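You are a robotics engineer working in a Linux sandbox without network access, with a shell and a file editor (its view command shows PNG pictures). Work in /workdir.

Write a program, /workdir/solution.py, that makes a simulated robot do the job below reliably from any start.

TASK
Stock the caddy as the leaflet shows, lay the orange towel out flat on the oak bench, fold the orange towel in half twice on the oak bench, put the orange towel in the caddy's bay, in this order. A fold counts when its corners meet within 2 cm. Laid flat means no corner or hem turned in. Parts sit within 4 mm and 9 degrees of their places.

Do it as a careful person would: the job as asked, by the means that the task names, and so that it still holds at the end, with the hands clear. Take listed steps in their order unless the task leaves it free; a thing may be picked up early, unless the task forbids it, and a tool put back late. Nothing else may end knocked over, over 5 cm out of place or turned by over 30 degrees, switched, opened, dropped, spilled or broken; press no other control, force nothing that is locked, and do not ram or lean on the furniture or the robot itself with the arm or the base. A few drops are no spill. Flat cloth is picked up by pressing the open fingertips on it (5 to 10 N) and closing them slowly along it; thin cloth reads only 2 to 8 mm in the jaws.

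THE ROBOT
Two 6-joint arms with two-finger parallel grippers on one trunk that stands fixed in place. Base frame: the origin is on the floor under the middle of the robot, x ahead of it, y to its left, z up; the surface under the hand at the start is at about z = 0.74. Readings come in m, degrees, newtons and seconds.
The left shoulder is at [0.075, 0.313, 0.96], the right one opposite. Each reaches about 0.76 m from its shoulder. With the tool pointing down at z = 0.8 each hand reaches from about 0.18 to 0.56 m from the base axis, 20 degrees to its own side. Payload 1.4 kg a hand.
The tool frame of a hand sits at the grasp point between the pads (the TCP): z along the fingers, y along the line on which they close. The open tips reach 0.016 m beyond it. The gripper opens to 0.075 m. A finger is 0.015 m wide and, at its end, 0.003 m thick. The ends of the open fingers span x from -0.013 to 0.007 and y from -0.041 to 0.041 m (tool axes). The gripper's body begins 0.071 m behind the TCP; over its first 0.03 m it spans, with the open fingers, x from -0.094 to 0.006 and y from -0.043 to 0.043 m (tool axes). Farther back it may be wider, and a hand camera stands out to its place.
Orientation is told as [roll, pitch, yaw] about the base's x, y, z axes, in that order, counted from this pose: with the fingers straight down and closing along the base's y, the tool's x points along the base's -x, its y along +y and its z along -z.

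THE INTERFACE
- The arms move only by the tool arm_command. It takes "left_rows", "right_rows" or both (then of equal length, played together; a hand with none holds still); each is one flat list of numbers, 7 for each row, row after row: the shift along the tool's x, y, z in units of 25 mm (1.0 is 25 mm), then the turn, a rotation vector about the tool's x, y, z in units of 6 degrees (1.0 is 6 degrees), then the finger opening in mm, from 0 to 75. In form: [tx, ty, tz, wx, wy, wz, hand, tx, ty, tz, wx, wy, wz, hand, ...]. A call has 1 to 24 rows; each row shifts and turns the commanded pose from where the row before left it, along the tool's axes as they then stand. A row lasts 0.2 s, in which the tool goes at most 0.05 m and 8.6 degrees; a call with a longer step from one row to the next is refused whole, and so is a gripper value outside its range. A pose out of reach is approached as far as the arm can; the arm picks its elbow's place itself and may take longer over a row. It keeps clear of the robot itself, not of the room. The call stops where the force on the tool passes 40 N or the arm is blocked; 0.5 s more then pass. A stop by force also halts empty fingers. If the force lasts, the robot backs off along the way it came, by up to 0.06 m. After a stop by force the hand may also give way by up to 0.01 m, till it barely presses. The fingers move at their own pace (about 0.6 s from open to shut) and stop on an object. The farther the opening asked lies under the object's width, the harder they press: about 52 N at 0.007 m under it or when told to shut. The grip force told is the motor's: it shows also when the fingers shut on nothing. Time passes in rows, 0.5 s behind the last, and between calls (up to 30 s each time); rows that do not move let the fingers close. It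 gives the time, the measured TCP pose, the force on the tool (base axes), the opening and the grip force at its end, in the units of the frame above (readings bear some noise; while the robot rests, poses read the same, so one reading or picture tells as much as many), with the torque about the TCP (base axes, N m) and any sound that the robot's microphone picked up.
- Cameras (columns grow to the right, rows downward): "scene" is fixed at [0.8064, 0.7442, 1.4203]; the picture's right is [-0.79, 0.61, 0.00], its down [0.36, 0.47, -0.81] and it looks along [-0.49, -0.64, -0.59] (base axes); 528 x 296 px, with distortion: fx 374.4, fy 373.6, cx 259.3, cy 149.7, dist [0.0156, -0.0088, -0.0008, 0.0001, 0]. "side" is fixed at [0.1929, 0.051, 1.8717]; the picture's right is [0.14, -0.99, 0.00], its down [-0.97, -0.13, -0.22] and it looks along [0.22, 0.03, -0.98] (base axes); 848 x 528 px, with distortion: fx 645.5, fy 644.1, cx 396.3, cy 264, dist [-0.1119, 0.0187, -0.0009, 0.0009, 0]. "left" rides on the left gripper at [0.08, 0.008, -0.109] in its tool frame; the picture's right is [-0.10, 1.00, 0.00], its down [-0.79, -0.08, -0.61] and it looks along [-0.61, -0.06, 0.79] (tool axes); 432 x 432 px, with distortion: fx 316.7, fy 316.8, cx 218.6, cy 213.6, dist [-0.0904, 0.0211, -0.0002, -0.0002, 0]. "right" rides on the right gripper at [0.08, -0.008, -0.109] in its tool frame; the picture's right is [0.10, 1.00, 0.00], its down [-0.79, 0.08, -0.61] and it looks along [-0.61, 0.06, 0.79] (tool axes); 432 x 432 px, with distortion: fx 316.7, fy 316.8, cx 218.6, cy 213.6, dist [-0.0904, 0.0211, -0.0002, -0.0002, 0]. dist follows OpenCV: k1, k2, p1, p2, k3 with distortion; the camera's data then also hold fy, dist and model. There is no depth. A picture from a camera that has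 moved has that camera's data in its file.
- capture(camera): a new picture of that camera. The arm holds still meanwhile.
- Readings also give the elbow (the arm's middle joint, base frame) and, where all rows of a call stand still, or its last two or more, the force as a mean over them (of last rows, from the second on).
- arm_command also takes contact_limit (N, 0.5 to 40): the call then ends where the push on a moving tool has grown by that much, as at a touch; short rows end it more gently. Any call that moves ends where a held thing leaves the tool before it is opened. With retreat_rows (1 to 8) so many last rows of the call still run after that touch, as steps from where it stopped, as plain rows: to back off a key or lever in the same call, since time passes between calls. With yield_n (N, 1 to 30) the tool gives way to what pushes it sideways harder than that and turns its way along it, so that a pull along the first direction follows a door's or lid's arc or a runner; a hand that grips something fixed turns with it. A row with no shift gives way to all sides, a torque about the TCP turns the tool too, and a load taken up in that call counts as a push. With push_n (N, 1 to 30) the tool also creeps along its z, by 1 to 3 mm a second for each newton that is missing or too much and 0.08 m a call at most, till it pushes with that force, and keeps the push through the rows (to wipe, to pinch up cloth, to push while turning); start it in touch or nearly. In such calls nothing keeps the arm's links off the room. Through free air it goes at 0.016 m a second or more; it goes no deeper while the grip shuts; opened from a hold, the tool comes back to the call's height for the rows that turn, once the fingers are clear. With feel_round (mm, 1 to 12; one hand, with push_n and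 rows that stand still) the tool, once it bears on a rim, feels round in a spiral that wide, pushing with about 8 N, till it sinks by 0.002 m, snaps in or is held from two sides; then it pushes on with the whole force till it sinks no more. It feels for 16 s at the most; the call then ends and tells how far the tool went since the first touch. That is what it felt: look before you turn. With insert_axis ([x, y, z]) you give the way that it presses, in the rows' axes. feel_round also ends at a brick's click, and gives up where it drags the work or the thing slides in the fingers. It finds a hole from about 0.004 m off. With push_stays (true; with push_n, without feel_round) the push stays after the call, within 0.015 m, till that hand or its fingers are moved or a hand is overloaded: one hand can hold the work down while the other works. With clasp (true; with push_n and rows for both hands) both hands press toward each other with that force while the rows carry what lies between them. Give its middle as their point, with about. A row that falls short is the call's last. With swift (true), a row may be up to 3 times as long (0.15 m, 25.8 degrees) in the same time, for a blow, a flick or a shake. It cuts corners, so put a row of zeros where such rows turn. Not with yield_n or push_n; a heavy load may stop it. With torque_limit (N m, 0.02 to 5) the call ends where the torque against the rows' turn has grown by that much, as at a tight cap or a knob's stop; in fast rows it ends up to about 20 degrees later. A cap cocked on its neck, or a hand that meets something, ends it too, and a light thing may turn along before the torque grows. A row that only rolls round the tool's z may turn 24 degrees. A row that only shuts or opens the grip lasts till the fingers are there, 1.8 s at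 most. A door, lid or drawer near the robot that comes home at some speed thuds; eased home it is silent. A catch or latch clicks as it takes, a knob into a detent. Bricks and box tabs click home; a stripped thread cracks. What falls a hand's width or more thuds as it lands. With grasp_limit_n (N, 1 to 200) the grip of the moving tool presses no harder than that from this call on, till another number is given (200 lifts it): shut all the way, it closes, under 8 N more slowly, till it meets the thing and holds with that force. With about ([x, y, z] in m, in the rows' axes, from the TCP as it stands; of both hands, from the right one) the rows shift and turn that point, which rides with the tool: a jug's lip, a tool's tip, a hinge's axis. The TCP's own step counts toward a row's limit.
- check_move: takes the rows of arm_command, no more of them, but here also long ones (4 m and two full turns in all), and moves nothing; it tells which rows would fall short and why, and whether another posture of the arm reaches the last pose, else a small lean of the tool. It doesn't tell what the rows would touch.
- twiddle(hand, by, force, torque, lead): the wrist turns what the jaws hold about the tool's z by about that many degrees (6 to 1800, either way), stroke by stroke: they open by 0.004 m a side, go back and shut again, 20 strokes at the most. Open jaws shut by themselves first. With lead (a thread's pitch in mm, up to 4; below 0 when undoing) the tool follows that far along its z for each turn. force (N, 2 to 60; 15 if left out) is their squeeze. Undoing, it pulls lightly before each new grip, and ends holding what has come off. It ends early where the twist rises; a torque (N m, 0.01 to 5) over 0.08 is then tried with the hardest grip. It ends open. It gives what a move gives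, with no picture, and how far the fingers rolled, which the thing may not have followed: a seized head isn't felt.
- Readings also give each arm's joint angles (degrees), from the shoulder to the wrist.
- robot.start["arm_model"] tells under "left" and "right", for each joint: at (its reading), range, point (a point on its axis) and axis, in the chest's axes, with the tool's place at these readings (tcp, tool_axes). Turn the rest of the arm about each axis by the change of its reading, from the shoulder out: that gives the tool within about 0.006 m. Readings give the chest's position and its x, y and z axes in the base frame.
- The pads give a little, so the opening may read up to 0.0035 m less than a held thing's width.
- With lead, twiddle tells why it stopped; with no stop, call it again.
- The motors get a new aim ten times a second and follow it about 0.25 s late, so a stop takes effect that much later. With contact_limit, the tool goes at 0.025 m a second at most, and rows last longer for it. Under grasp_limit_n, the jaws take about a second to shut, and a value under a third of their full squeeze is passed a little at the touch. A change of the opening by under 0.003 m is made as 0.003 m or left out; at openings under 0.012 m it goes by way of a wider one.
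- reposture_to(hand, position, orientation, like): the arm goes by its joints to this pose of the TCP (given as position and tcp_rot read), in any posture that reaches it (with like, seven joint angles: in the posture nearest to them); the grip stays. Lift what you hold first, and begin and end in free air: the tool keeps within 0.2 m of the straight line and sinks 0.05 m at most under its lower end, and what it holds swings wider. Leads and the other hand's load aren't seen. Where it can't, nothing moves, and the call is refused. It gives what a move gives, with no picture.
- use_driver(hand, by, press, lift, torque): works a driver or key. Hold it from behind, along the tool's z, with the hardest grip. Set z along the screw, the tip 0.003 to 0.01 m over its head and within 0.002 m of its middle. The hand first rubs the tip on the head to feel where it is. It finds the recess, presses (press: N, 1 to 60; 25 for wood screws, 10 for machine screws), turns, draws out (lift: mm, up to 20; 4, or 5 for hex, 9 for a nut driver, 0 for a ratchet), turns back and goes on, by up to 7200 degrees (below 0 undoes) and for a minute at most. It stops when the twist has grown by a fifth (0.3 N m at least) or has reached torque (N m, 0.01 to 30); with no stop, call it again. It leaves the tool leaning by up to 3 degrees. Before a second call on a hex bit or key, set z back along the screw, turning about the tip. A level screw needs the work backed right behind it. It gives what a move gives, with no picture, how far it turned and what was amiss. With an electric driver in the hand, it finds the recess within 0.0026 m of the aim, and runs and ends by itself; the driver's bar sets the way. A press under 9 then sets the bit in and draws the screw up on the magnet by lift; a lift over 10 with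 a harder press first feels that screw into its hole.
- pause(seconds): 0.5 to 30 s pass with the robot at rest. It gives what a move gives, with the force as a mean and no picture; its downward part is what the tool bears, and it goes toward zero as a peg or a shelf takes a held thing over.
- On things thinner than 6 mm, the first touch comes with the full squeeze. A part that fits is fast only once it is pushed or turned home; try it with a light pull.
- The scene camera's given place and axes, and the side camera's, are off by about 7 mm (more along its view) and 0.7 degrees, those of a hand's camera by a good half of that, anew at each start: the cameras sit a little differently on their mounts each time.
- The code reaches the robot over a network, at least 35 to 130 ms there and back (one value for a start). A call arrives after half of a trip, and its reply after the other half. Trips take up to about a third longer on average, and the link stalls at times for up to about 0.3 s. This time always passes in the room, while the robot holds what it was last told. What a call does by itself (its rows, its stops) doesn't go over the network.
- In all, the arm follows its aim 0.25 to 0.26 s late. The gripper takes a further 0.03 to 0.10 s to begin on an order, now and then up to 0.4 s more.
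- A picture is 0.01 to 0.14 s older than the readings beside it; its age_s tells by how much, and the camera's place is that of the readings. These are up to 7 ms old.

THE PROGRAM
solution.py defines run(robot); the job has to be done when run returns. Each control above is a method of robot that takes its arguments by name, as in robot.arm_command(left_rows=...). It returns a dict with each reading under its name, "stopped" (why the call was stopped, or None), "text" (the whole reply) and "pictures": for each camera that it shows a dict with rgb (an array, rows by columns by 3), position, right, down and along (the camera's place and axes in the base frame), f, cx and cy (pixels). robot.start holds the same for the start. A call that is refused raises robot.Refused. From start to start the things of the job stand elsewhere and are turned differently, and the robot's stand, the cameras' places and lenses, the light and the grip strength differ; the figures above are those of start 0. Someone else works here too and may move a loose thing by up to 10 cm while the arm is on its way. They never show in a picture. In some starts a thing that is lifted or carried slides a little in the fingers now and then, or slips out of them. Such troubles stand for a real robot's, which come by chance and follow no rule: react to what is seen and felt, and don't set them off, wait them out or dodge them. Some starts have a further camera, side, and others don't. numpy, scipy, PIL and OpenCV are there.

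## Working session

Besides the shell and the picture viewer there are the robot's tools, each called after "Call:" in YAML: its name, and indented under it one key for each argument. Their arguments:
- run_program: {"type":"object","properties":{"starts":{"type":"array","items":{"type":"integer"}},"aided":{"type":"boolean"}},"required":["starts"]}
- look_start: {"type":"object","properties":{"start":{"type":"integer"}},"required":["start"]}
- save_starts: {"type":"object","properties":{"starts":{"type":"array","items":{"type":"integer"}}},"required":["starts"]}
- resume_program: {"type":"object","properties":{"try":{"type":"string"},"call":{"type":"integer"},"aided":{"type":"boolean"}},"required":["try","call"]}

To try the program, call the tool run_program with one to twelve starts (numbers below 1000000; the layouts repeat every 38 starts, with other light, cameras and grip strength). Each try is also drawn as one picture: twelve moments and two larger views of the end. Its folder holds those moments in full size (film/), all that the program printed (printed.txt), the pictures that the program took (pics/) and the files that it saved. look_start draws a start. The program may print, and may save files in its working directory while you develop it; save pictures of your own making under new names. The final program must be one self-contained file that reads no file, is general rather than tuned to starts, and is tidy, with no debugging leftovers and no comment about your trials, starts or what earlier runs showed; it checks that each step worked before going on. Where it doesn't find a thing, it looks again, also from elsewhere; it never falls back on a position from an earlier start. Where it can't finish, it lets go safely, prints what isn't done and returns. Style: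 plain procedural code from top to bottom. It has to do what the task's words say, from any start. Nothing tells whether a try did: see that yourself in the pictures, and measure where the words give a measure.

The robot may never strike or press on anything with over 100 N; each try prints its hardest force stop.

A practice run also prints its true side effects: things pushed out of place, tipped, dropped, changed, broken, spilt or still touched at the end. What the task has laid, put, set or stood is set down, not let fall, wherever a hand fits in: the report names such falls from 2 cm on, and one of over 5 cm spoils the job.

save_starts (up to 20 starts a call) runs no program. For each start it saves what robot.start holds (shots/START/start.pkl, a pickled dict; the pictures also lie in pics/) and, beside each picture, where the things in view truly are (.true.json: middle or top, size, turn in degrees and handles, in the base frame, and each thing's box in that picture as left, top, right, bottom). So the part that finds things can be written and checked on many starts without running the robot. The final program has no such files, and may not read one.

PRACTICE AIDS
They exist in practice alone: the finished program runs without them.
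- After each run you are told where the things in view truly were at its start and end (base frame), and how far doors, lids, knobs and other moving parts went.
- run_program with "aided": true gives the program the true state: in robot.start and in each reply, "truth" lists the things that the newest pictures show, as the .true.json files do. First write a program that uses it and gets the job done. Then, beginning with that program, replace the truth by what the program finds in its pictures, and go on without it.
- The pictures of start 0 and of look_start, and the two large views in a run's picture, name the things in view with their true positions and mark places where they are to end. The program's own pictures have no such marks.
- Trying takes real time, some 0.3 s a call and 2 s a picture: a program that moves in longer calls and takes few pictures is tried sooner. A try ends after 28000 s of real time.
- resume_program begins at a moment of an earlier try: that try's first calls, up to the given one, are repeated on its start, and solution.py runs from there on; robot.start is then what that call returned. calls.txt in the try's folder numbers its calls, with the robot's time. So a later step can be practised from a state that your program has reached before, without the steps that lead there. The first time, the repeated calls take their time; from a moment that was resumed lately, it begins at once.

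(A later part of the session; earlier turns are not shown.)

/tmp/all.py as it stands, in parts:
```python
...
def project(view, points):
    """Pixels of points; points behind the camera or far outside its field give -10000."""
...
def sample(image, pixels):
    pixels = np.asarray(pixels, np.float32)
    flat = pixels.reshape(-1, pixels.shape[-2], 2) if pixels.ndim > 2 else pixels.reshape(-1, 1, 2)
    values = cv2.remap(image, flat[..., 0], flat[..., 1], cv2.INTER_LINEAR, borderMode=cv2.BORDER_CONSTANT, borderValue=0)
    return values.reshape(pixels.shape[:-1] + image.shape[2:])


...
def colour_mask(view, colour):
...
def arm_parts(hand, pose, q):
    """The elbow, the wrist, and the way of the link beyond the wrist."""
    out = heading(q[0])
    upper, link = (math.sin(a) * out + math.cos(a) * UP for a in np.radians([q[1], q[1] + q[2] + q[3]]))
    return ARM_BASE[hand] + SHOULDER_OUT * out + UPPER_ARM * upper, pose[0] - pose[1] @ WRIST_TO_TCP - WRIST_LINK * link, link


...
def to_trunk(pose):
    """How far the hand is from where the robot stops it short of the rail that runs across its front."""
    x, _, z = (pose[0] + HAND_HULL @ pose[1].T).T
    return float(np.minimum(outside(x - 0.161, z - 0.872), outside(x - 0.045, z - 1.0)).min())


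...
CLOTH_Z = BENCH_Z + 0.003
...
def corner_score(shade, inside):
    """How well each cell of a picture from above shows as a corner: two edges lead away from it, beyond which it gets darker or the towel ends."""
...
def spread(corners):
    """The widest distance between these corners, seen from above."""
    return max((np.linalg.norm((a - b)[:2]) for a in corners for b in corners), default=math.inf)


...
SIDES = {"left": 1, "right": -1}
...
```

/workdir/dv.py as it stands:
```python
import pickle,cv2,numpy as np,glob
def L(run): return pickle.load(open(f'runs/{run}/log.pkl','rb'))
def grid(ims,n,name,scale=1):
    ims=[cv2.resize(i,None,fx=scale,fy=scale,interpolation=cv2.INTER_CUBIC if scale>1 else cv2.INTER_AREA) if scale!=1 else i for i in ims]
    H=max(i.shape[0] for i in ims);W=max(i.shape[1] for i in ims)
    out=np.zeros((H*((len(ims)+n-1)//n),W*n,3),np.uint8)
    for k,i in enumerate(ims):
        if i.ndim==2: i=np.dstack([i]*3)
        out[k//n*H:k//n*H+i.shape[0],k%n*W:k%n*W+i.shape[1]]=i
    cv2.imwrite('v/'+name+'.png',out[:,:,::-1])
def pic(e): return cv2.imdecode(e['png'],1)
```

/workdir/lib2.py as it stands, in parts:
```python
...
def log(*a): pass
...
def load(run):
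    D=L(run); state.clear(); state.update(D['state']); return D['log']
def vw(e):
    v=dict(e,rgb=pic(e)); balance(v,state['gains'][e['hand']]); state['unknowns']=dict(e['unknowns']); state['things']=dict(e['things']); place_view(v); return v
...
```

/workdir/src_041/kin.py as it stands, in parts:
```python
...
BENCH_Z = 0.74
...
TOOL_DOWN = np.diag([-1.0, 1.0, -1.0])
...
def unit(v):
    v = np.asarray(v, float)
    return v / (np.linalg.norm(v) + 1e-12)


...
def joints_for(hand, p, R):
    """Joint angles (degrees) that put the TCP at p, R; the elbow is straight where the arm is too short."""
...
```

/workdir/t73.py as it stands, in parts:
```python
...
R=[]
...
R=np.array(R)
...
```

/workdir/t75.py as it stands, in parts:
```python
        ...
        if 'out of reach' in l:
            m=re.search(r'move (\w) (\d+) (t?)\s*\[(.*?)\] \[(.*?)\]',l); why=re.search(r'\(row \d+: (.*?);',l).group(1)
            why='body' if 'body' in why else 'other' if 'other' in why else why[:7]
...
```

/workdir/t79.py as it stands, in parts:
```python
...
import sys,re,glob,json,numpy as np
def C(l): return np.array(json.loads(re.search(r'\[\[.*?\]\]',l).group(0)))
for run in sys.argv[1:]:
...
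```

```bash
cd /workdir; sed -i 's/group(0)))$/group(0)),float)/' t79.py; python t79.py 038 041; cat t23.py; grep -n "TOWEL seen" runs/041_start198/log.txt | cut -c1-120
```

```text
038_start152 R a  7 l-15  L a 19 l -8 z [33.0, 26.0] near298 far315 w [2.8 4. ] m -0.7  x269
038_start153 R a  3 l  0  L a 15 l -1 z [10.0, 15.0] near319 far302 w [3.2 2.4] m 1.1 GGGG x225
038_start154 R a  1 l  1  L a 14 l  3 z [9.0, 14.0] near313 far312 w [4.  2.6] m 0.9  x242
038_start154 R a  7 l-10  L a 28 l  4 z [23.0, 9.0] near316 far310 w [1.7 4.2] m -3.6  x274
038_start154 R a  3 l  0  L a 16 l -2 z [9.0, 17.0] near315 far314 w [4.4 2.6] m 1.0 GG x255
038_start155 R a  3 l -1  L a 23 l-25 z [35.0, 3.0] near315 far312 w [2.6 4.3] m -1.2 GG x241
038_start155 R a  2 l  3  L a 16 l -2 z [26.0, 22.0] near316 far299 w [3.2 2.9] m 0.4 GG x263
038_start155 R a  1 l 11  L a 19 l  0 z [28.0, 10.0] near313 far317 w [2.9 4.1] m 5.8 GGGGGG x203
038_start160 R a  3 l 12  L a 17 l  4 z [27.0, 14.0] near314 far314 w [2.5 4. ] m 5.5 GG x266
038_start161 R a -7 l  6  L a 16 l  6 z [12.0, 11.0] near306 far298 w [3.4 2.7] m 4.1  x314
038_start161 R a  1 l  0  L a 19 l-33 z [9.0, 3.0] near317 far314 w [3.8 3.8] m 1.1  x324
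038_start165 R a  1 l  0  L a  8 l  0 z [9.0, 17.0] near315 far304 w [4.2 2.5] m 1.3 GGGG x228
038_start165 R a -1 l -3  L a 11 l  2 z [11.0, 11.0] near315 far315 w [4.  2.3] m 1.4 GGGGGG x215
038_start168 R a  1 l  1  L a 14 l  8 z [9.0, 24.0] near315 far312 w [3.9 2.5] m 5.5  x269
038_start172 R a  4 l  2  L a 14 l  4 z [6.0, 9.0] near311 far316 w [3.9 3.9] m 3.6  x286
038_start174 R a -3 l  1  L a 13 l -5 z [11.0, 16.0] near311 far310 w [2.8 2.4] m 1.9  x256
038_start176 R a 11 l  0  L a 19 l -5 z [8.0, 16.0] near318 far294 w [2.7 3.4] m 2.3 GG x244
038 [ 2.7  0.6 17.  -3. ] [ 4.1  6.5  4.4 10.8]
041_start190 R a  0 l 14  L a 12 l 10 z [13.0, 9.0] near305 far317 w [3.9 3.7] m -2.5  x244
041_start190 R a -6 l -1  L a 12 l  0 z [10.0, 14.0] near315 far314 w [4.1 2.5] m 3.5  x273
041_start193 R a  6 l  0  L a 11 l-25 z [9.0, 3.0] near319 far312 w [3.4 2.5] m 2.8  x228
041_start193 R a -1 l  6  L a 19 l -2 z [28.0, 9.0] near316 far315 w [2.5 4. ] m -2.3 GG x235
041_start193 R a  5 l  3  L a 11 l -1 z [12.0, 16.0] near313 far309 w [3.2 2.7] m 1.1 GG x221
041_start198 R a  4 l 19  L a 19 l  6 z [24.0, 18.0] near306 far317 w [2.6 2.9] m 5.8 GG x222
041_start198 R a  4 l  7  L a 17 l -6 z [21.0, 18.0] near315 far312 w [5.3 2.6] m 5.5 GGGG x276
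041_start199 R a -6 l -8  L a 15 l -5 z [9.0, 15.0] near317 far314 w [3.9 2.7] m 3.7  x310
041_start199 R a 17 l  2  L a 24 l  0 z [22.0, 18.0] near312 far302 w [2.7 3.6] m 4.5  x295
041_start199 R a  1 l  0  L a 11 l  3 z [13.0, 26.0] near317 far308 w [3.9 2.7] m 4.9  x321
041_start203 R a  1 l -5  L a 10 l  7 z [19.0, 9.0] near314 far315 w [2.7 4. ] m -2.5  x236
041_start203 R a  0 l  0  L a  7 l -3 z [11.0, 8.0] near313 far315 w [4.6 2.5] m 0.6  x230
041_start206 R a  4 l  9  L a  6 l  0 z [14.0, 15.0] near311 far315 w [4.1 2.6] m 5.9  x204
041_start208 R a  4 l  0  L a 11 l -2 z [10.0, 14.0] near314 far315 w [4.2 2.7] m 4.5  x264
041_start210 R a -7 l -4  L a  3 l -3 z [13.0, 8.0] near312 far316 w [4.  2.8] m 1.3  x311
041_start210 R a 18 l-12  L a 32 l-56 z [21.0, 11.0] near314 far318 w [2.5 3.4] m 3.1  x335
041_start210 R a -6 l  0  L a  5 l  9 z [9.0, 17.0] near314 far302 w [4.7 4. ] m 2.2  x326
041_start212 R a  4 l  4  L a 11 l 15 z [10.0, 15.0] near311 far316 w [3.4 2.7] m 2.8  x265
041_start212 R a -3 l-16  L a 13 l  0 z [6.0, 15.0] near312 far312 w [4.2 2.7] m 2.4  x272
041 [ 1.3  1.7 12.5  0.1] [6.1 8.  5.2 8.5]
from dv import *
import sys
# run:k for hand views, run:tag:cam for snaps
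ims=[]
for a in sys.argv[3:]:
    p=a.split(':'); D=L(p[0])
    if len(p)==2: im=pic(D['log'][int(p[1])])
    else:
        im=cv2.imdecode([s for s in D['snaps'] if s[0]==p[1] and s[1]==p[2]][int(p[3]) if len(p)>3 else 0][2],1)
        if p[2]=='side': im=im[60:492,210:642]
        else: im=cv2.resize(im[20:296,110:386],(432,432),interpolation=cv2.INTER_CUBIC)
    ims.append(im)
grid(ims,int(sys.argv[1]),'a',float(sys.argv[2]))
583:663 #101 TOWEL seen [[293, 40, 743], [279, -92, 753], [469, -11, 743], [359, 170, 744]] 0.41 0.805 
676:751 #107 TOWEL seen [[291, 198, 743], [293, -115, 743], [581, -37, 758], [603, 187, 747]] 0.88 0.77 
822:850 #113 TOWEL seen [[289, 196, 743], [291, -118, 743], [581, -36, 759], [602, 187, 747]] 0.89 0.771 
912:944 #119 TOWEL seen [[241, -97, 743], [546, -116, 743], [565, 201, 743], [255, 209, 747]] 0.99 0.753 
1015:1034 #131 TOWEL seen [[222, -95, 743], [241, -100, 764], [257, 194, 758], [251, 214, 748]] 0.52 0.764 
1032:1051 #135 TOWEL seen [[222, -95, 743], [241, -100, 764], [257, 194, 758], [251, 214, 748]] 0.52 0.764 
1225:1222 #145 TOWEL seen [[242, -87, 743], [264, -126, 754], [251, 188, 747], [366, 96, 747]] 0.55 0.775 
1317:1311 #151 TOWEL seen [[265, -98, 743], [269, -121, 752], [247, 187, 743], [458, 23, 748]] 0.58 0.771 
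1399:1388 #157 TOWEL seen [[262, -74, 748], [263, -116, 750], [248, 193, 743], [528, 61, 743]] 0.61 0.768 
1485:1477 #163 TOWEL seen [[258, -77, 746], [251, -113, 749], [264, 199, 746], [531, 50, 743]] 0.63 0.769 
1633:1579 #169 TOWEL seen [[253, -77, 744], [241, -114, 749], [262, 200, 746], [528, 47, 743]] 0.64 0.767 
1716:1662 #175 TOWEL seen [[269, -83, 750], [256, -121, 748], [260, 188, 744], [532, 54, 743]] 0.64 0.774 
1860:1760 #181 TOWEL seen [[255, -92, 743], [227, -120, 750], [263, 193, 745], [527, 46, 743]] 0.66 0.77 
1957:1846 #187 TOWEL seen [[288, -119, 743], [245, -137, 750], [242, 178, 744], [526, 62, 743]] 0.68 0.769 
2040:1921 #193 TOWEL seen [[516, -138, 743], [254, -119, 751], [243, 193, 745], [547, 172, 743]] 0.92 0.78 
2128:2006 #199 TOWEL seen [[585, -117, 743], [273, -100, 743], [283, 215, 743], [594, 195, 743]] 1.0 0.75 
2222:2093 #211 TOWEL seen [[283, -111, 761], [276, -106, 743], [282, 212, 743], [275, 195, 758]] 0.51 0.761 
```

```bash
cd /workdir; cat > t80.py <<'E'
# cloth maps of a run: creases, outline, true corners, chosen pinches
from lib2 import *
import sys,re,json
ims=[]
for a in sys.argv[2:]:
    run,ks=a.split(':'); D=L(run); log_=load(run); lo,hi=map(int,ks.split('-')); n=-1; cur=None
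    for l in open('runs/%s/log.txt'%run):
        w=l.split()
        if len(w)<3 or not w[0].isdigit(): continue
        if w[2]=='cloth':
            n+=1; cur=None
            if lo<=n<=hi:
                k=int(w[1][1:]); vs=[vw(e) for e in log_[k-4:k]]
                X=np.arange(.70,.14,-.002); Y=np.arange(.36,-.24,-.002); P=np.stack(np.broadcast_arrays(X[:,None],Y[None,:],CLOTH_Z),-1)
                im=np.zeros(P.shape)
                for v in vs:
                    px=project(v,P); m=sample(v['clear'],px)>.99; im[m]=np.dstack([sample(v['colour'][...,c],px) for c in range(3)])[m]
                cur=np.clip(im,0,255).astype(np.uint8).copy(); ims.append(cur); cv2.putText(cur,'%s %d t%s'%(run[-3:],n,w[0]),(2,14),0,.5,(255,255,255),1)
        to=lambda p:(int((.36-p[1])/.002),int((.7-p[0])/.002))
        if cur is not None and w[2]=='TOWEL' and w[3]=='seen':
            for i,c in enumerate(json.loads(re.search(r'\[\[.*?\]\]',l).group(0))): cv2.putText(cur,str(i),to(np.array(c)/1000),0,.5,(0,255,0),2)
        if cur is not None and w[2]=='move' and 0: pass
        if cur is not None and w[2]=='pressed':
            cv2.circle(cur,to(lastpos[w[3][0]]),5,(0,0,255),2)
        if w[2]=='move':
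            lastpos=globals().get('lastpos',{}); lastpos[w[3]]=[float(x) for x in re.search(r'\[(.*?)\]',l).group(1).split()]
grid(ims,int(sys.argv[1]),'a')
E
python t80.py 5 041_start198:5-14 041_start214:4-13
```

```text
(no output)
```

View /workdir/v/a.png

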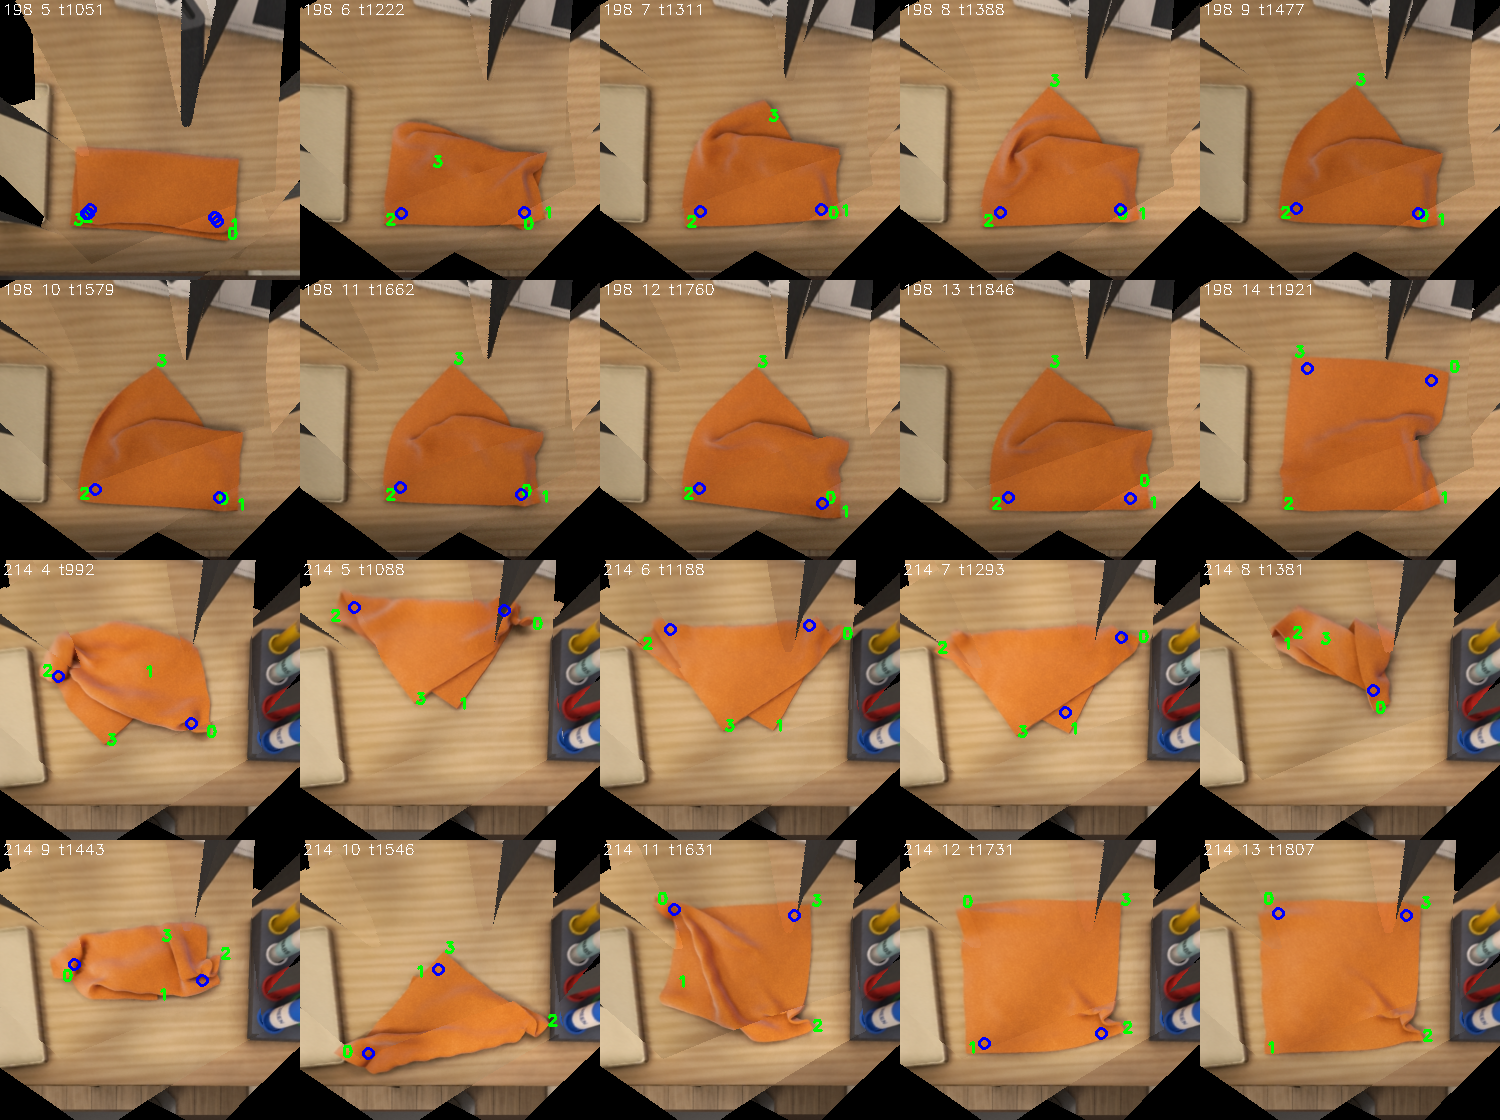

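```bash
cd /workdir; cat > t81.py <<'E'
from lib2 import *
import pickle
S=[(n,v,C,c,w) for n,v,C,c,w,P in pickle.load(open('/tmp/cl2.pkl','rb'))]
for name,v,C,box,hand,strip in pickle.load(open('/tmp/cl.pkl','rb')):
    k=np.argmin(box@[1,-SIDES[hand],0]); S.append((name,v,C,np.append(box[k][:2],BENCH_Z+(0.011 if strip else 0.023)),np.array([unit(box[k]-box[k-1]),unit(box[k]-box[(k+1)%4])])))
for name,v,C,corner,ways in S:
    span = np.arange(-0.075, 0.03, 0.0005)
    points = corner + span[:, None, None] * ways[0] + span[None, :, None] * ways[1]
    pixels = project(v, points)
    labels, count = ndimage.label(ndimage.binary_opening(sample(colour_mask(v, "orange"), pixels) * (sample(v["clear"], pixels) > 0.99) > 0.5, iterations=2))
    inside = labels == 1 + np.argmax(np.bincount(labels.ravel(), minlength=2)[1:])
    score = corner_score(cv2.GaussianBlur(sample(np.log(v["colour"][..., :2].sum(-1) + 20), pixels), (0, 0), 1.2), inside)[60:, 60:]
    points=points[60:,60:]; inside=inside[60:,60:]; m=(score > 0.04) & (score == ndimage.maximum_filter(score, 7))
    out=points[inside][np.argmax(points[inside]@ways.sum(0))]
    P=sorted(zip(points[m],score[m]),key=lambda p:p[0]@ways.sum(0)); last=None; o=[]
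    for p,s in P:
        if last is None or np.linalg.norm(p-last)>.004: o.append('%d:%d%s'%(np.linalg.norm(p-out)*1000,s*1000,'*' if np.linalg.norm((C-p)[:,:2],axis=1).min()<.007 else '')); last=p
    print(name,'t%d'%(spread(C)*1000),' '.join(o[:4]),end=' | ')
E
python t81.py; echo; python - <<'E'
from lib2 import *
load('041_start191')
D=L('041_start191'); e=D['log'][90]; p,R=e['tool']; print(p,Rotation.from_matrix(R@TOOL_DOWN.T).as_euler('ZXY',degrees=True))
for z in (.8708,.8585,.845,.83,.79):
    q=np.array([.3,-.1165,z]); print(z,round(to_trunk((q,R)),4),np.round(arm_parts('right',(q,R),joints_for('right',q,R))[1],3),(q+R@[.08,-.008,-.109]).round(3),(q+R@[0,0,-.16]).round(3))
E
sed -n 1,96p src/kin.py | grep -n "WRIST\|UPPER\|FORE\|ARM_BASE" | head -12; ls t7[1-4].py; head -c 1500 t73.py
```

```text
190rS t14 15:100* 14:100* 9:61 3:100* | 190lS t16 17:100* 14:100* 15:53 14:80 | 190rP t29 32:69* 11:100* 10:100* 7:100* | 190rS t7 7:100* 0:100* | 190lS t13 13:100* 1:100* | 190rP t20 24:100* 20:100* 23:100* 20:100* | 193rS t6 7:57 2:100* | 193lS t27 29:51* 9:41 0:100* | 193rS t7 25:47 12:40* 15:41 6:84* | 193lS t19 22:58 19:100* 10:43 1:100* | 193rS t6 2:93* | 193lS t11 15:100* 11:100* 1:97* | 193rP t16 41:51 41:40 37:50 31:51 | 198rS t8 3:100* 7:95* 1:100* 8:95* | 198lS t18 11:60 18:100* 3:63* 1:70* | 199rS t10 38:41 31:56 42:50 35:62 | 199lS t16 18:100* 2:94* | 199rS t1 2:100* | 199lS t11 25:52 26:53 20:56 22:59 | 203rS t5 1:100* | 203lS t12 14:100* 10:100* 12:82* 6:75* | 203rP t18 12:100* 13:55 12:100* 10:100* | 203rS t1 3:100* | 203lS t8 8:100* | 203rP t17 21:100* 17:100* 20:100* 17:100* | 206rS t10 43:40 44:41 43:40 14:100* | 206lS t6 24:40 25:40 21:41 8:100* | 206rP t35 39:97* 3:100* 3:100* 1:100* | 208rS t4 1:100* | 208lS t12 11:68* 13:99* 1:100* | 208rP t13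 15:100* 15:100* 12:100* 14:100* | 210rS t8 11:100* 3:86* | 210lS t5 11:47 2:100* | 210rS t6 10:100* 11:100* 8:100* 1:100* | 210lS t10 11:100* 9:76 5:79* 0:100* | 210rP t29 32:100* 4:100* 2:100* | 212rS t6 13:44 8:100* 3:94* | 212lS t19 22:100* 20:100* 19:100* 20:100* | 212rS t17 7:61* 2:100* | 212lS t14 15:100* 11:100* 1:100* | 212rP t19 17:100* 15:100* 15:100* 15:100* | 152l1 t21 33:63 33:41 27:72 25:51 | 152r1 t17 5:100 1:100* 5:100* 1:100* | 152r0 t26 17:100 14:100* 16:100 14:100* | 152r0 t42 31:100* 2:100* | 152r0 t43 52:46 38:100* 34:100* 17:49 | 153l1 t15 16:100* 9:52 15:100* 1:100* | 153r1 t4 0:100* | 154l1 t15 27:43 15:100* 13:40 13:100* | 154r1 t2 2:100* | 154l1 t28 23:54 26:99* 27:82* 7:60 | 154r1 t12 7:43* 0:100* | 154l1 t16 12:58 18:100* 0:100* | 154r1 t4 6:64* 2:100* | 155l1 t34 7:74 2:100* 35:82* 2:100* | 155r1 t4 38:100 33:100 37:100 33:100 | 155l1 t16 16:42* 17:99* 11:46* 2:90* | 155r1 t4 3:99* | 155l1 t19 25:46 22:74 25:42 20:69 | 155r1 t11 24:43 26:46 11:91* 3:85* | 160l1 t18 20:100* 13:43 1:100* | 160r1 t12 24:51 16:46* 7:54* 12:73* | 161l1 t17 17:99* 18:81* 9:59 1:100* | 161r1 t9 10:100* 6:79* 2:100* | 161l1 t38 37:49* 1:100* | 161r1 t1 6:55 2:100* | 165l1 t9 10:100* 11:100* 8:100* 11:100* | 165r1 t1 1:100* | 165l1 t11 11:100* 7:76 1:100* | 165r1 t4 7:58* 1:100* | 168l1 t16 22:83 23:73 20:83 14:80 | 168r1 t2 1:100* | 172l1 t15 17:100* 13:100* 16:100* 13:100* | 172r1 t5 6:100* 3:100* | 172r0 t22 26:40 20:100* 11:64* 10:78* | 172r0 t22 24:100* 18:75* 24:100* 3:94* | 174l1 t14 16:100* 9:53* 0:93* | 174r1 t3 6:100* 2:100* | 174r0 t22 20:100* 3:100* | 174r0 t29 16:100* 1:93* | 176l1 t20 21:100* 14:57 4:70* 0:77* | 176r1 t11 1:100* | 176r0 t13 12:100* 8:78* 6:80* 7:78* | 176r0 t12 17:54* 13:100* 1:100* | 176r0 t24 33:40 33:52 26:100* 7:45* | 
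[ 0.30052203 -0.11619911  0.86995313] [-37.64693268   0.52195792 -50.05452389]
0.8708 0.0135 [ 0.224 -0.052  1.085] [ 0.188 -0.04   0.879] [ 0.202 -0.042  0.974]
0.8585 0.0135 [ 0.224 -0.052  1.073] [ 0.188 -0.04   0.867] [ 0.202 -0.042  0.961]
0.845 0.0135 [ 0.224 -0.052  1.059] [ 0.188 -0.04   0.854] [ 0.202 -0.042  0.948]
0.83 0.0135 [ 0.224 -0.052  1.044] [ 0.188 -0.04   0.839] [ 0.202 -0.042  0.933]
0.79 0.0135 [ 0.224 -0.052  1.004] [ 0.188 -0.04   0.799] [ 0.202 -0.042  0.893]
13:ARM_BASE = {"left": np.array([0.06, 0.3, 0.96]), "right": np.array([0.06, -0.3, 0.96])}
15:SHOULDER_OUT, UPPER_ARM, FOREARM, FOREARM_BEND = 0.02, 0.264, 0.2523, 13.76
16:WRIST_LINK, WRIST_TO_TCP = 0.0736, np.array([0.044, 0.0, 0.1667])
57:    wrist = p - R @ WRIST_TO_TCP - ARM_BASE[hand]
65:    end = wrist - WRIST_LINK * link - SHOULDER_OUT * out
67:    bend = math.acos(min(1.0, max(-1.0, (d * d - UPPER_ARM ** 2 - FOREARM ** 2) / (2 * UPPER_ARM * FOREARM))))
69:                            - math.atan2(FOREARM * math.sin(bend), UPPER_ARM + FOREARM * math.cos(bend)))
70:    elbow = math.degrees(bend) + FOREARM_BEND
88:    wrist = (ARM_BASE[hand] + SHOULDER_OUT * out + UPPER_ARM * direction(q[1])
89:             + FOREARM * direction(q[1] + q[2] - FOREARM_BEND) + WRIST_LINK * link)
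96:    return wrist + R @ WRIST_TO_TCP, R
t71.py
t72.py
t73.py
t74.py
from lib2 import *
import sys,re,json,glob,pickle
def Cs(l): return np.array(json.loads(re.search(r'\[\[.*?\]\]',l).group(0)))
if not os.path.exists('/tmp/ed.pkl'):
  S=[]
  for f in sorted(glob.glob('runs/03[458]_start*/log.txt')):
    s=f.split('/')[1]; log_=load(s); done=set(); stage=0
    for l in open(f):
        w=l.split()
        if len(w)<3 or not w[0].isdigit(): continue
        if w[2]=='TOWEL': last=Cs(l)/1000
        if w[2]=='shape': box=np.pad(Cs(l),((0,0),(0,1)))
        if w[2] in('fold1','fold2'): stage=int(w[2][-1]); c0=last; b0=box
        if w[2]=='edge' and int(w[1][1:]) not in done:
            n=int(w[1][1:]); done.add(n); e=log_[n-1]; v=vw(e); T=tr(e,'towel')
            if not T: continue
            C=np.array(T['own_corners']); hand=e['hand']
            if stage==2: idx=np.argsort(c0[:,1])[:2]; k=np.argmin(b0@[1,1,0])
            else:
                near=np.argsort(c0[:,0])[:2]; idx=near[[np.argmax(c0[near,1]*SIDES[hand])]]; k=np.argmin(b0@[1,-SIDES[hand],0])
            ways=[unit(b0[k]-b0[k-1]),unit(b0[k]-b0[(k+1)%4])]; ways.sort(key=lambda u: abs(u[0]))
            S.append((s,stage,hand,{k:x for k,x in v.items() if k not in('png','truth','things','hsv','masks')},C[idx],ways))
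  pickle.dump(S,open('/tmp/ed.pkl','wb'))
S=pickle.load(open('/tmp/ed.pkl','rb'))
R=[]
for s,stage,hand,v,C,ways in S:
    v['masks']={}; out=[]
    for i in (0,1):
        u,w=ways[i],ways[1-i]
        corner=C[np.argmax(C@u)].copy(); corner+=w*((C@w).max()-corner@w); 
```

```bash
cd /workdir; for s in 193 198 199 208 214; do grep -n -B3 "meet the robot's body" runs/041_start$s/log.txt | grep -v nudge | cut -c1-330 | awk 'NR<=9'; echo; done; ls runs/039* runs/040* | head -20; ls *.py | tr '\n' ' '
```

```text
1304-1315 #157 move l 9 t [0.246  0.1713 0.7685] [-3.7  1.3 -2.7] 59.7  
1305-1315 #157 move r 9 t [ 0.2405 -0.094   0.7708] [-4.3 -3.5  0.5] 60.2  
1306-1315 #157 TOWEL opened [[246, 206, 749], [242, -91, 768], [235, -92, 743], [249, 225, 743]] 0.53 0.768 
1307:1317 #157 move l 9 t [0.226  0.183  0.7763] [ 0.8 -4.6 -5.4] 59.7 out of reach left hand out of reach, approached as far as the arm can: row 7 (row 7: the arm would meet the robot's body; short by 0.006 m and 2.0 degrees)
1308:1317 #157 move r 9 t [ 0.2263 -0.1112  0.7839] [1.4 1.9 2.1] 60.2 out of reach left hand out of reach, approached as far as the arm can: row 7 (row 7: the arm would meet the robot's body; short by 0.006 m and 2.0 degrees)
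--
1610-1591 #187 move l 9 t [0.2312 0.1541 0.7686] [-0.2  1.1  1. ] 60.0  
1611-1591 #187 move r 9 t [ 0.2286 -0.1015  0.7636] [-5.5  2.8 -3.1] 60.2  
1612-1591 #187 TOWEL opened [[229, 208, 743], [223, -98, 748], [245, -97, 766], [227, 197, 756]] 0.51 0.766 

690:762 #107 pressed left [-1.   0.6  1.  -0.7 -0.4 -0.1] [0.4, 0.3, 3.2] left hand out of reach, approached as far as the arm can: row 1 (row 1: the arm would meet the robot's body; short by 0.01 m and 2.0 degrees)
--
707-780 #107 pressed right [ 5.1  3.5 -0.3  0.7  1.1 -0.2] [-1.5, -0.9, 8.6] 
708:781 #109 move l 14 t [0.3049 0.1672 0.7606] [ 16.9 -12.1   8.4] 49.9 out of reach left hand out of reach, approached as far as the arm can: row 1 (row 1: the arm would meet the robot's body; short by 0.033 m and 6.0 degrees)
709:781 #109 move r 14 t [ 0.3068 -0.0714  0.7582] [-3.7  3.1 15.1] 49.9 out of reach left hand out of reach, approached as far as the arm can: row 1 (row 1: the arm would meet the robot's body; short by 0.033 m and 6.0 degrees)
712:783 #109 move l 14 t [0.3049 0.1672 0.7606] [ 16.9 -12.1   8.4] 49.9 out of reach left hand out of reach, approached as far as the arm can: row 1 (row 1: the arm would meet the robot's body; short by 0.035 m and 6.0 degrees)
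713:783 #109 move r 14 t [ 0.307  -0.0714  0.7566] [-3.3  2.7 15. ] 49.9 out of reach left hand out of reach, approached as far as the arm can: row 1 (row 1: the arm would meet the robot's body; short by 0.035 m and 6.0 degrees)
716:786 #109 move l 14 t [0.3049 0.1671 0.7607] [ 16.9 -12.1   8.4] 49.9 out of reach left hand out of reach, approached as far as the arm can: row 1 (row 1: the arm would meet the robot's body; short by 0.035 m and 6.0 degrees)
717:786 #109 move r 14 t [ 0.3069 -0.0722  0.7537] [-3.6  2.2 14.5] 49.9 out of reach left hand out of reach, approached as far as the arm can: row 1 (row 1: the arm would meet the robot's body; short by 0.035 m and 6.0 degrees)

750:811 #109 pressed right [ 1.2  0.5  1.2  0.6 -0.1 -0.2] [0.4, 1.1, 5.5] right hand out of reach, approached as far as the arm can: row 2 (row 2: the arm would meet the robot's body; short by 0.016 m and 3.0 degrees) | head pan, tilt: [6.9, 47.6] | stops so far: 1
751:812 #111 move l 17 t [0.3897 0.1915 0.7595] [ 6.4 -0.6 14.1] 59.7 out of reach right hand out of reach, approached as far as the arm can: row 1 (row 1: the arm would meet the robot's body; short by 0.025 m and 5.0 degrees) | head pan, tilt: [6.9, 47.6] | stops so far: 1
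752:812 #111 move r 17 t [ 0.331  -0.0134  0.7605] [22.1 21.8 21.1] 59.7 out of reach right hand out of reach, approached as far as the arm can: row 1 (row 1: the arm would meet the robot's body; short by 0.025 m and 5.0 degrees) | head pan, tilt: [6.9, 47.6] | stops so far: 1
755:815 #111 move l 17 t [0.3893 0.191  0.7585] [ 6.1 -1.  14.1] 59.7 out of reach right hand out of reach, approached as far as the arm can: row 1 (row 1: the arm would meet the robot's body; short by 0.025 m and 5.0 degrees) | head pan, tilt: [6.9, 47.6] | stops so far: 1
756:815 #111 move r 17 t [ 0.331  -0.0133  0.7604] [22.1 21.9 21.1] 59.7 out of reach right hand out of reach, approached as far as the arm can: row 1 (row 1: the arm would meet the robot's body; short by 0.025 m and 5.0 degrees) | head pan, tilt: [6.9, 47.6] | stops so far: 1
759:818 #111 move l 17 t [0.3846 0.1922 0.7539] [ 4.3 -0.5 13.6] 59.7 out of reach right hand out of reach, approached as far as the arm can: row 1 (row 1: the arm would meet the robot's body; short by 0.025 m and 5.0 degrees) | head pan, tilt: [6.9, 47.6] | stops so far: 1
760:818 #111 move r 17 t [ 0.331  -0.0133  0.7604] [22.1 21.8 21.1] 59.7 out of reach right hand out of reach, approached as far as the arm can: row 1 (row 1: the arm would meet the robot's body; short by 0.025 m and 5.0 degrees) | head pan, tilt: [6.9, 47.6] | stops so far: 1
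763:820 #111 closed left [-6.3  2.5  1.1  0.3 -1.8 -0.2] [-1.0, 0.2, 2.5] 0.0597 scoop 0 right hand out of reach, approached as far as the arm can: row 2 (row 2: the arm would meet the robot's body; short by 0.02 m and 4.0 degrees) | head pan, tilt: [6.9, 47.6] | stops so far: 2, the hardest at 46 N
764:820 #111 closed right [ 1.7  1.1  1.7  0.6  0.  -0. ] [-0.2, 0.2, 4.9] 0.0597 scoop 0 right hand out of reach, approached as far as the arm can: row 2 (row 2: the arm would meet the robot's body; short by 0.02 m and 4.0 degrees) | head pan, tilt: [6.9, 47.6] | stops so far: 2, the hardest at 46 N

680-787 #103 move r 14 t [ 0.2937 -0.0941  0.7626] [15.  14.2 13.4] 29.4 stopped in row 6 (right hand): the held thing left the tool; the commanded pose is now the measured one 
683:790 #103 move l 9 t [0.2951 0.1414 0.7595] [-0.4 -2.1  9.8] 29.4 out of reach right hand out of reach, approached as far as the arm can: row 1 (row 1: the arm would meet the robot's body; short by 0.032 m and 5.0 degrees)
684:790 #103 move r 9 t [ 0.292  -0.095   0.7602] [12.5 12.  11.2] 29.4 out of reach right hand out of reach, approached as far as the arm can: row 1 (row 1: the arm would meet the robot's body; short by 0.032 m and 5.0 degrees)
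687:793 #103 move l 9 t [0.2948 0.1416 0.7588] [-0.5 -1.9 10.1] 29.4 out of reach right hand out of reach, approached as far as the arm can: row 1 (row 1: the arm would meet the robot's body; short by 0.031 m and 5.0 degrees)
688:793 #103 move r 9 t [ 0.292  -0.095   0.7601] [12.7 11.9 11. ] 29.4 out of reach right hand out of reach, approached as far as the arm can: row 1 (row 1: the arm would meet the robot's body; short by 0.031 m and 5.0 degrees)
691:795 #103 closed left [-2.8 -2.8 -4.4  0.3 -0.5 -0. ] [-0.5, 0.6, 35.0] 0.0294 scoop 0 right hand out of reach, approached as far as the arm can: row 1 (row 1: the arm would meet the robot's body; short by 0.016 m and 3.0 degrees)
692:795 #103 closed right [0.4 1.5 0.4 0.7 0.  1. ] [-0.2, -0.1, 8.4] 0.0294 scoop 0 right hand out of reach, approached as far as the arm can: row 1 (row 1: the arm would meet the robot's body; short by 0.016 m and 3.0 degrees)
--
1730:1782 #197 pressed right [ 0.8  1.   2.   1.  -0.  -0.4] [-1.3, -1.8, 5.2] right hand out of reach, approached as far as the arm can: row 1 (row 1: the arm would meet the robot's body; short by 0.009 m and 2.0 degrees)

1644-1760 #173 move r 14 t [ 0.316  -0.0414  0.765 ] [19.7 18.8 19. ] 33.0 stopped in row 5 (left hand): the held thing left the tool; the commanded pose is now the measured one 
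1647:1763 #173 move l 10 t [0.2975 0.1876 0.7588] [-9.9 -0.6 12.5] 35.6 out of reach right hand out of reach, approached as far as the arm can: row 1 (row 1: the arm would meet the robot's body; short by 0.004 m and 0.0 degrees)
1648:1763 #173 move r 10 t [ 0.3131 -0.0433  0.7608] [15.9 16.5 15.6] 33.0 out of reach right hand out of reach, approached as far as the arm can: row 1 (row 1: the arm would meet the robot's body; short by 0.004 m and 0.0 degrees)
1651:1766 #173 move l 10 t [0.2978 0.1875 0.7571] [-10.   -0.2  12.6] 35.5 out of reach right hand out of reach, approached as far as the arm can: row 1 (row 1: the arm would meet the robot's body; short by 0.04 m and 7.0 degrees)
1652:1766 #173 move r 10 t [ 0.3131 -0.0432  0.7608] [15.9 16.5 15.8] 33.0 out of reach right hand out of reach, approached as far as the arm can: row 1 (row 1: the arm would meet the robot's body; short by 0.04 m and 7.0 degrees)
1655:1768 #173 closed left [ 2.  -1.7 -3.  -0.6 -0.6  0.3] [-1.0, 0.6, 33.3] 0.0355 scoop 0 right hand out of reach, approached as far as the arm can: row 1 (row 1: the arm would meet the robot's body; short by 0.019 m and 3.0 degrees)
1656:1768 #173 closed right [-0.6 -0.1  1.   0.2 -0.  -0.2] [0.2, 0.6, 10.9] 0.033 scoop 0 right hand out of reach, approached as far as the arm can: row 1 (row 1: the arm would meet the robot's body; short by 0.019 m and 3.0 degrees)
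1657:1769 #173 move l 5  [0.2972 0.1874 0.7575] [  0.3  -0.9 -10.1] 35.6 out of reach right hand out of reach, approached as far as the arm can: row 1 (row 1: the arm would meet the robot's body; short by 0.006 m and 0.0 degrees)
1658:1769 #173 move r 5  [ 0.3131 -0.0432  0.7608] [-0.1  0.1 -9. ] 33.0 out of reach right hand out of reach, approached as far as the arm can: row 1 (row 1: the arm would meet the robot's body; short by 0.006 m and 0.0 degrees)

runs/039_start0:
calls.txt
film
film.png
log.pkl
log.txt
pics
printed.txt
solution.py

runs/040_start0:
body.pkl
calls.txt
film
film.png
log.pkl
log.txt
pics
printed.txt
solution.py
ba.py corner.py dv.py exp.py exp_collect.py exp_rep.py exp_t1.py exp_t2.py exp_t3.py exp_t4.py lib.py lib2.py mont.py prof.py solution.py t1.py t10.py t11.py t12.py t13.py t14.py t15.py t16.py t17.py t18.py t19.py t2.py t20.py t21.py t22.py t23.py t24.py t25.py t26.py t27.py t28.py t29.py t3.py t30.py t31.py t32.py t33.py t34.py t35.py t36.py t37.py t38.py t39.py t4.py t40.py t41.py t42.py t43.py t44.py t45.py t46.py t47.py t48.py t49.py t5.py t50.py t51.py t52.py t53.py t54.py t55.py t55_old.py t56.py t57.py t58.py t59.py t6.py t60.py t61.py t62.py t63.py t64.py t65.py t66.py t67.py t68.py t69.py t7.py t70.py t71.py t72.py t73.py t74.py t75.py t76.py t77.py t78.py t79.py t8.py t80.py t81.py t9.py towel_v1.py towel_v2.py towel_v3.py towel_v4.py tt.py 
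```

```bash
cd /workdir; grep -n "aims = " src_038/towel.py; cat > t82.py <<'E'
import sys,re,glob,numpy as np
for run in sys.argv[1:]:
  for f in sorted(glob.glob('runs/%s_start*/log.txt'%run)):
    st=None; ws=[]; o=[]
    for l in open(f):
        w=l.split()
        if len(w)<3 or not w[0].isdigit(): continue
        if w[2]=='open': st='os'; ws=[]; op=w[4]
        elif w[2]=='pair': st='lay'; ws=[]
        elif w[2] in('fold1','fold2','trim','draw'): st=None
        elif w[2]=='closed' and st:
            ws.append(round(float(re.search(r'\] ([\d.e-]+) scoop',l).group(1))*1000,1))
            if len(ws)==2 and (st=='os' or 0<min(ws)<2.4): o.append('%s%s'%('os'+op[2:5] if st=='os' else 'lay',ws))
        elif w[2]=='PUT' and st: o.append('PD')
        elif w[2]=='PINCH' and st and o and (st=='os' or len(ws)==2 and 0<min(ws)<2.4): o.append('x')
    print(f[5:17],' '.join(o))
E
python t82.py 038 041; sed -n 72,96p src/kin.py; grep -n "def read_joints" -A10 src/*.py; grep -n "def begin" -A22 src/survey.py
```

```text
698:        aims = {"left": 0.004 * way + 0.007 * outward["right"], "right": 0.010 * way + 0.014 * outward["right"]}
038_start152 lay[0.3, 4.7] x
038_start153 
038_start154 os04[2.3, 4.2] os04[3.2, 3.6]
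038_start155 os04[3.9, 7.1] os035[3.6, 4.1] os04[3.9, 4.1]
038_start160 lay[1.4, 4.3] x os04[0.0, 0.0] x os044[3.2, 0.7] x os048[4.0, 5.4]
038_start161 os04[8.7, 7.2] os035[8.7, 8.0] os030[3.4, 3.4] os04[6.1, 0.0] x os044[4.9, 0.0] x os048[5.3, 0.0] x os052[8.4, 8.0]
038_start165 
038_start168 os04[0.0, 4.6] x os044[3.5, 4.6]
038_start170 
038_start172 PD
038_start174 
038_start176 
041_start190 
041_start191 
041_start192 
041_start193 os04[12.5, 10.8] os035[3.6, 4.0] os04[3.8, 4.4]
041_start198 os04[13.2, 13.2] os035[3.4, 6.5] os030[4.3, 6.0] PD
041_start199 os04[23.7, 24.9] os035[0.0, 3.9] x os039[4.2, 4.5] os04[3.6, 0.0] x os044[7.2, 4.2] os04[0.0, 4.8] x os044[7.5, 5.7] os039[2.4, 4.8]
041_start203 os04[4.4, 0.0] x os044[6.7, 1.5] x os048[4.7, 3.6]
041_start206 os04[3.7, 6.7] os035[0.0, 4.4] x os039[0.0, 7.8] x os043[0.0, 8.9] x lay[0.4, 4.1] x
041_start208 
041_start210 lay[2.5, 2.2] os04[3.1, 5.0] os04[4.0, 0.0] x os044[5.0, 3.7]
041_start212 os04[0.0, 4.2] x os044[7.8, 4.4] os039[8.0, 4.7] os034[3.0, 5.3]
041_start214 lay[3.9, 1.5] PD PD PD
                     90.0 + math.degrees(math.asin(np.clip(z @ side, -1, 1))), roll])


def joint_margin(q):
    """Degrees that the tightest joint has left; below zero the pose is out of reach."""
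    return float(min((q - JOINT_LOW).min(), (JOINT_HIGH - q).min()))


def pose_for(hand, q):
    """TCP position and axes at these joint angles."""
    out, side = heading(q[0]), heading(q[0] + 90)

    def direction(angle):
        return math.sin(math.radians(angle)) * out + math.cos(math.radians(angle)) * UP

    link = direction(q[1] + q[2] + q[3])
    wrist = (ARM_BASE[hand] + SHOULDER_OUT * out + UPPER_ARM * direction(q[1])
             + FOREARM * direction(q[1] + q[2] - FOREARM_BEND) + WRIST_LINK * link)
    hinge = cross(link, side)
    z = math.cos(math.radians(q[4] - 90)) * link + math.sin(math.radians(q[4] - 90)) * side
    across = cross(hinge, z)
    c, s = math.cos(math.radians(q[5])), math.sin(math.radians(q[5]))
    x, y = -c * hinge + s * across, s * hinge + c * across
    R = np.column_stack([x, y, z])
    return wrist + R @ WRIST_TO_TCP, R
src/cal.py:35:def read_joints(hand, p, R):
src/cal.py-36-    """The joint readings at which the tool truly stands at p, R."""
src/cal.py-37-    aim, axes = p, R
src/cal.py-38-    for _ in range(4):
src/cal.py-39-        q = joints_for(hand, aim, axes)
src/cal.py-40-        (got, got_axes), (plain, plain_axes) = true_pose(hand, q), pose_for(hand, q)
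src/cal.py-41-        aim, axes = p + plain - got, plain_axes @ got_axes.T @ R
src/cal.py-42-    return joints_for(hand, aim, axes)
src/cal.py-43-
src/cal.py-44-
src/cal.py-45-def mount_of(hand, unknowns=None):
193:def begin(robot):
194-    state.clear()
195-    state.update(robot=robot, reply=robot.start, things={}, sightings=[], tips={}, mount={}, slack=4.0, berth=0.06,
196-                 unknowns={hand: np.zeros(UNKNOWNS) for hand in OTHER}, gains={hand: np.ones(3) for hand in OTHER},
197-                 way={hand: np.zeros(6) for hand in OTHER}, loose={hand: np.zeros(6) for hand in OTHER}, touches={hand: [] for hand in OTHER},
198-                 stocked=[], grip={hand: 75.0 for hand in OTHER}, held={hand: None for hand in OTHER})
199-    state["aim"] = {hand: read_pose(hand) for hand in OTHER}
200-    for hand, (p, R) in state["aim"].items():
201-        camera = view_of(robot.start["pictures"][hand])
202-        state["mount"][hand] = (camera["t"] - p) @ R, R.T @ camera["R"]
```

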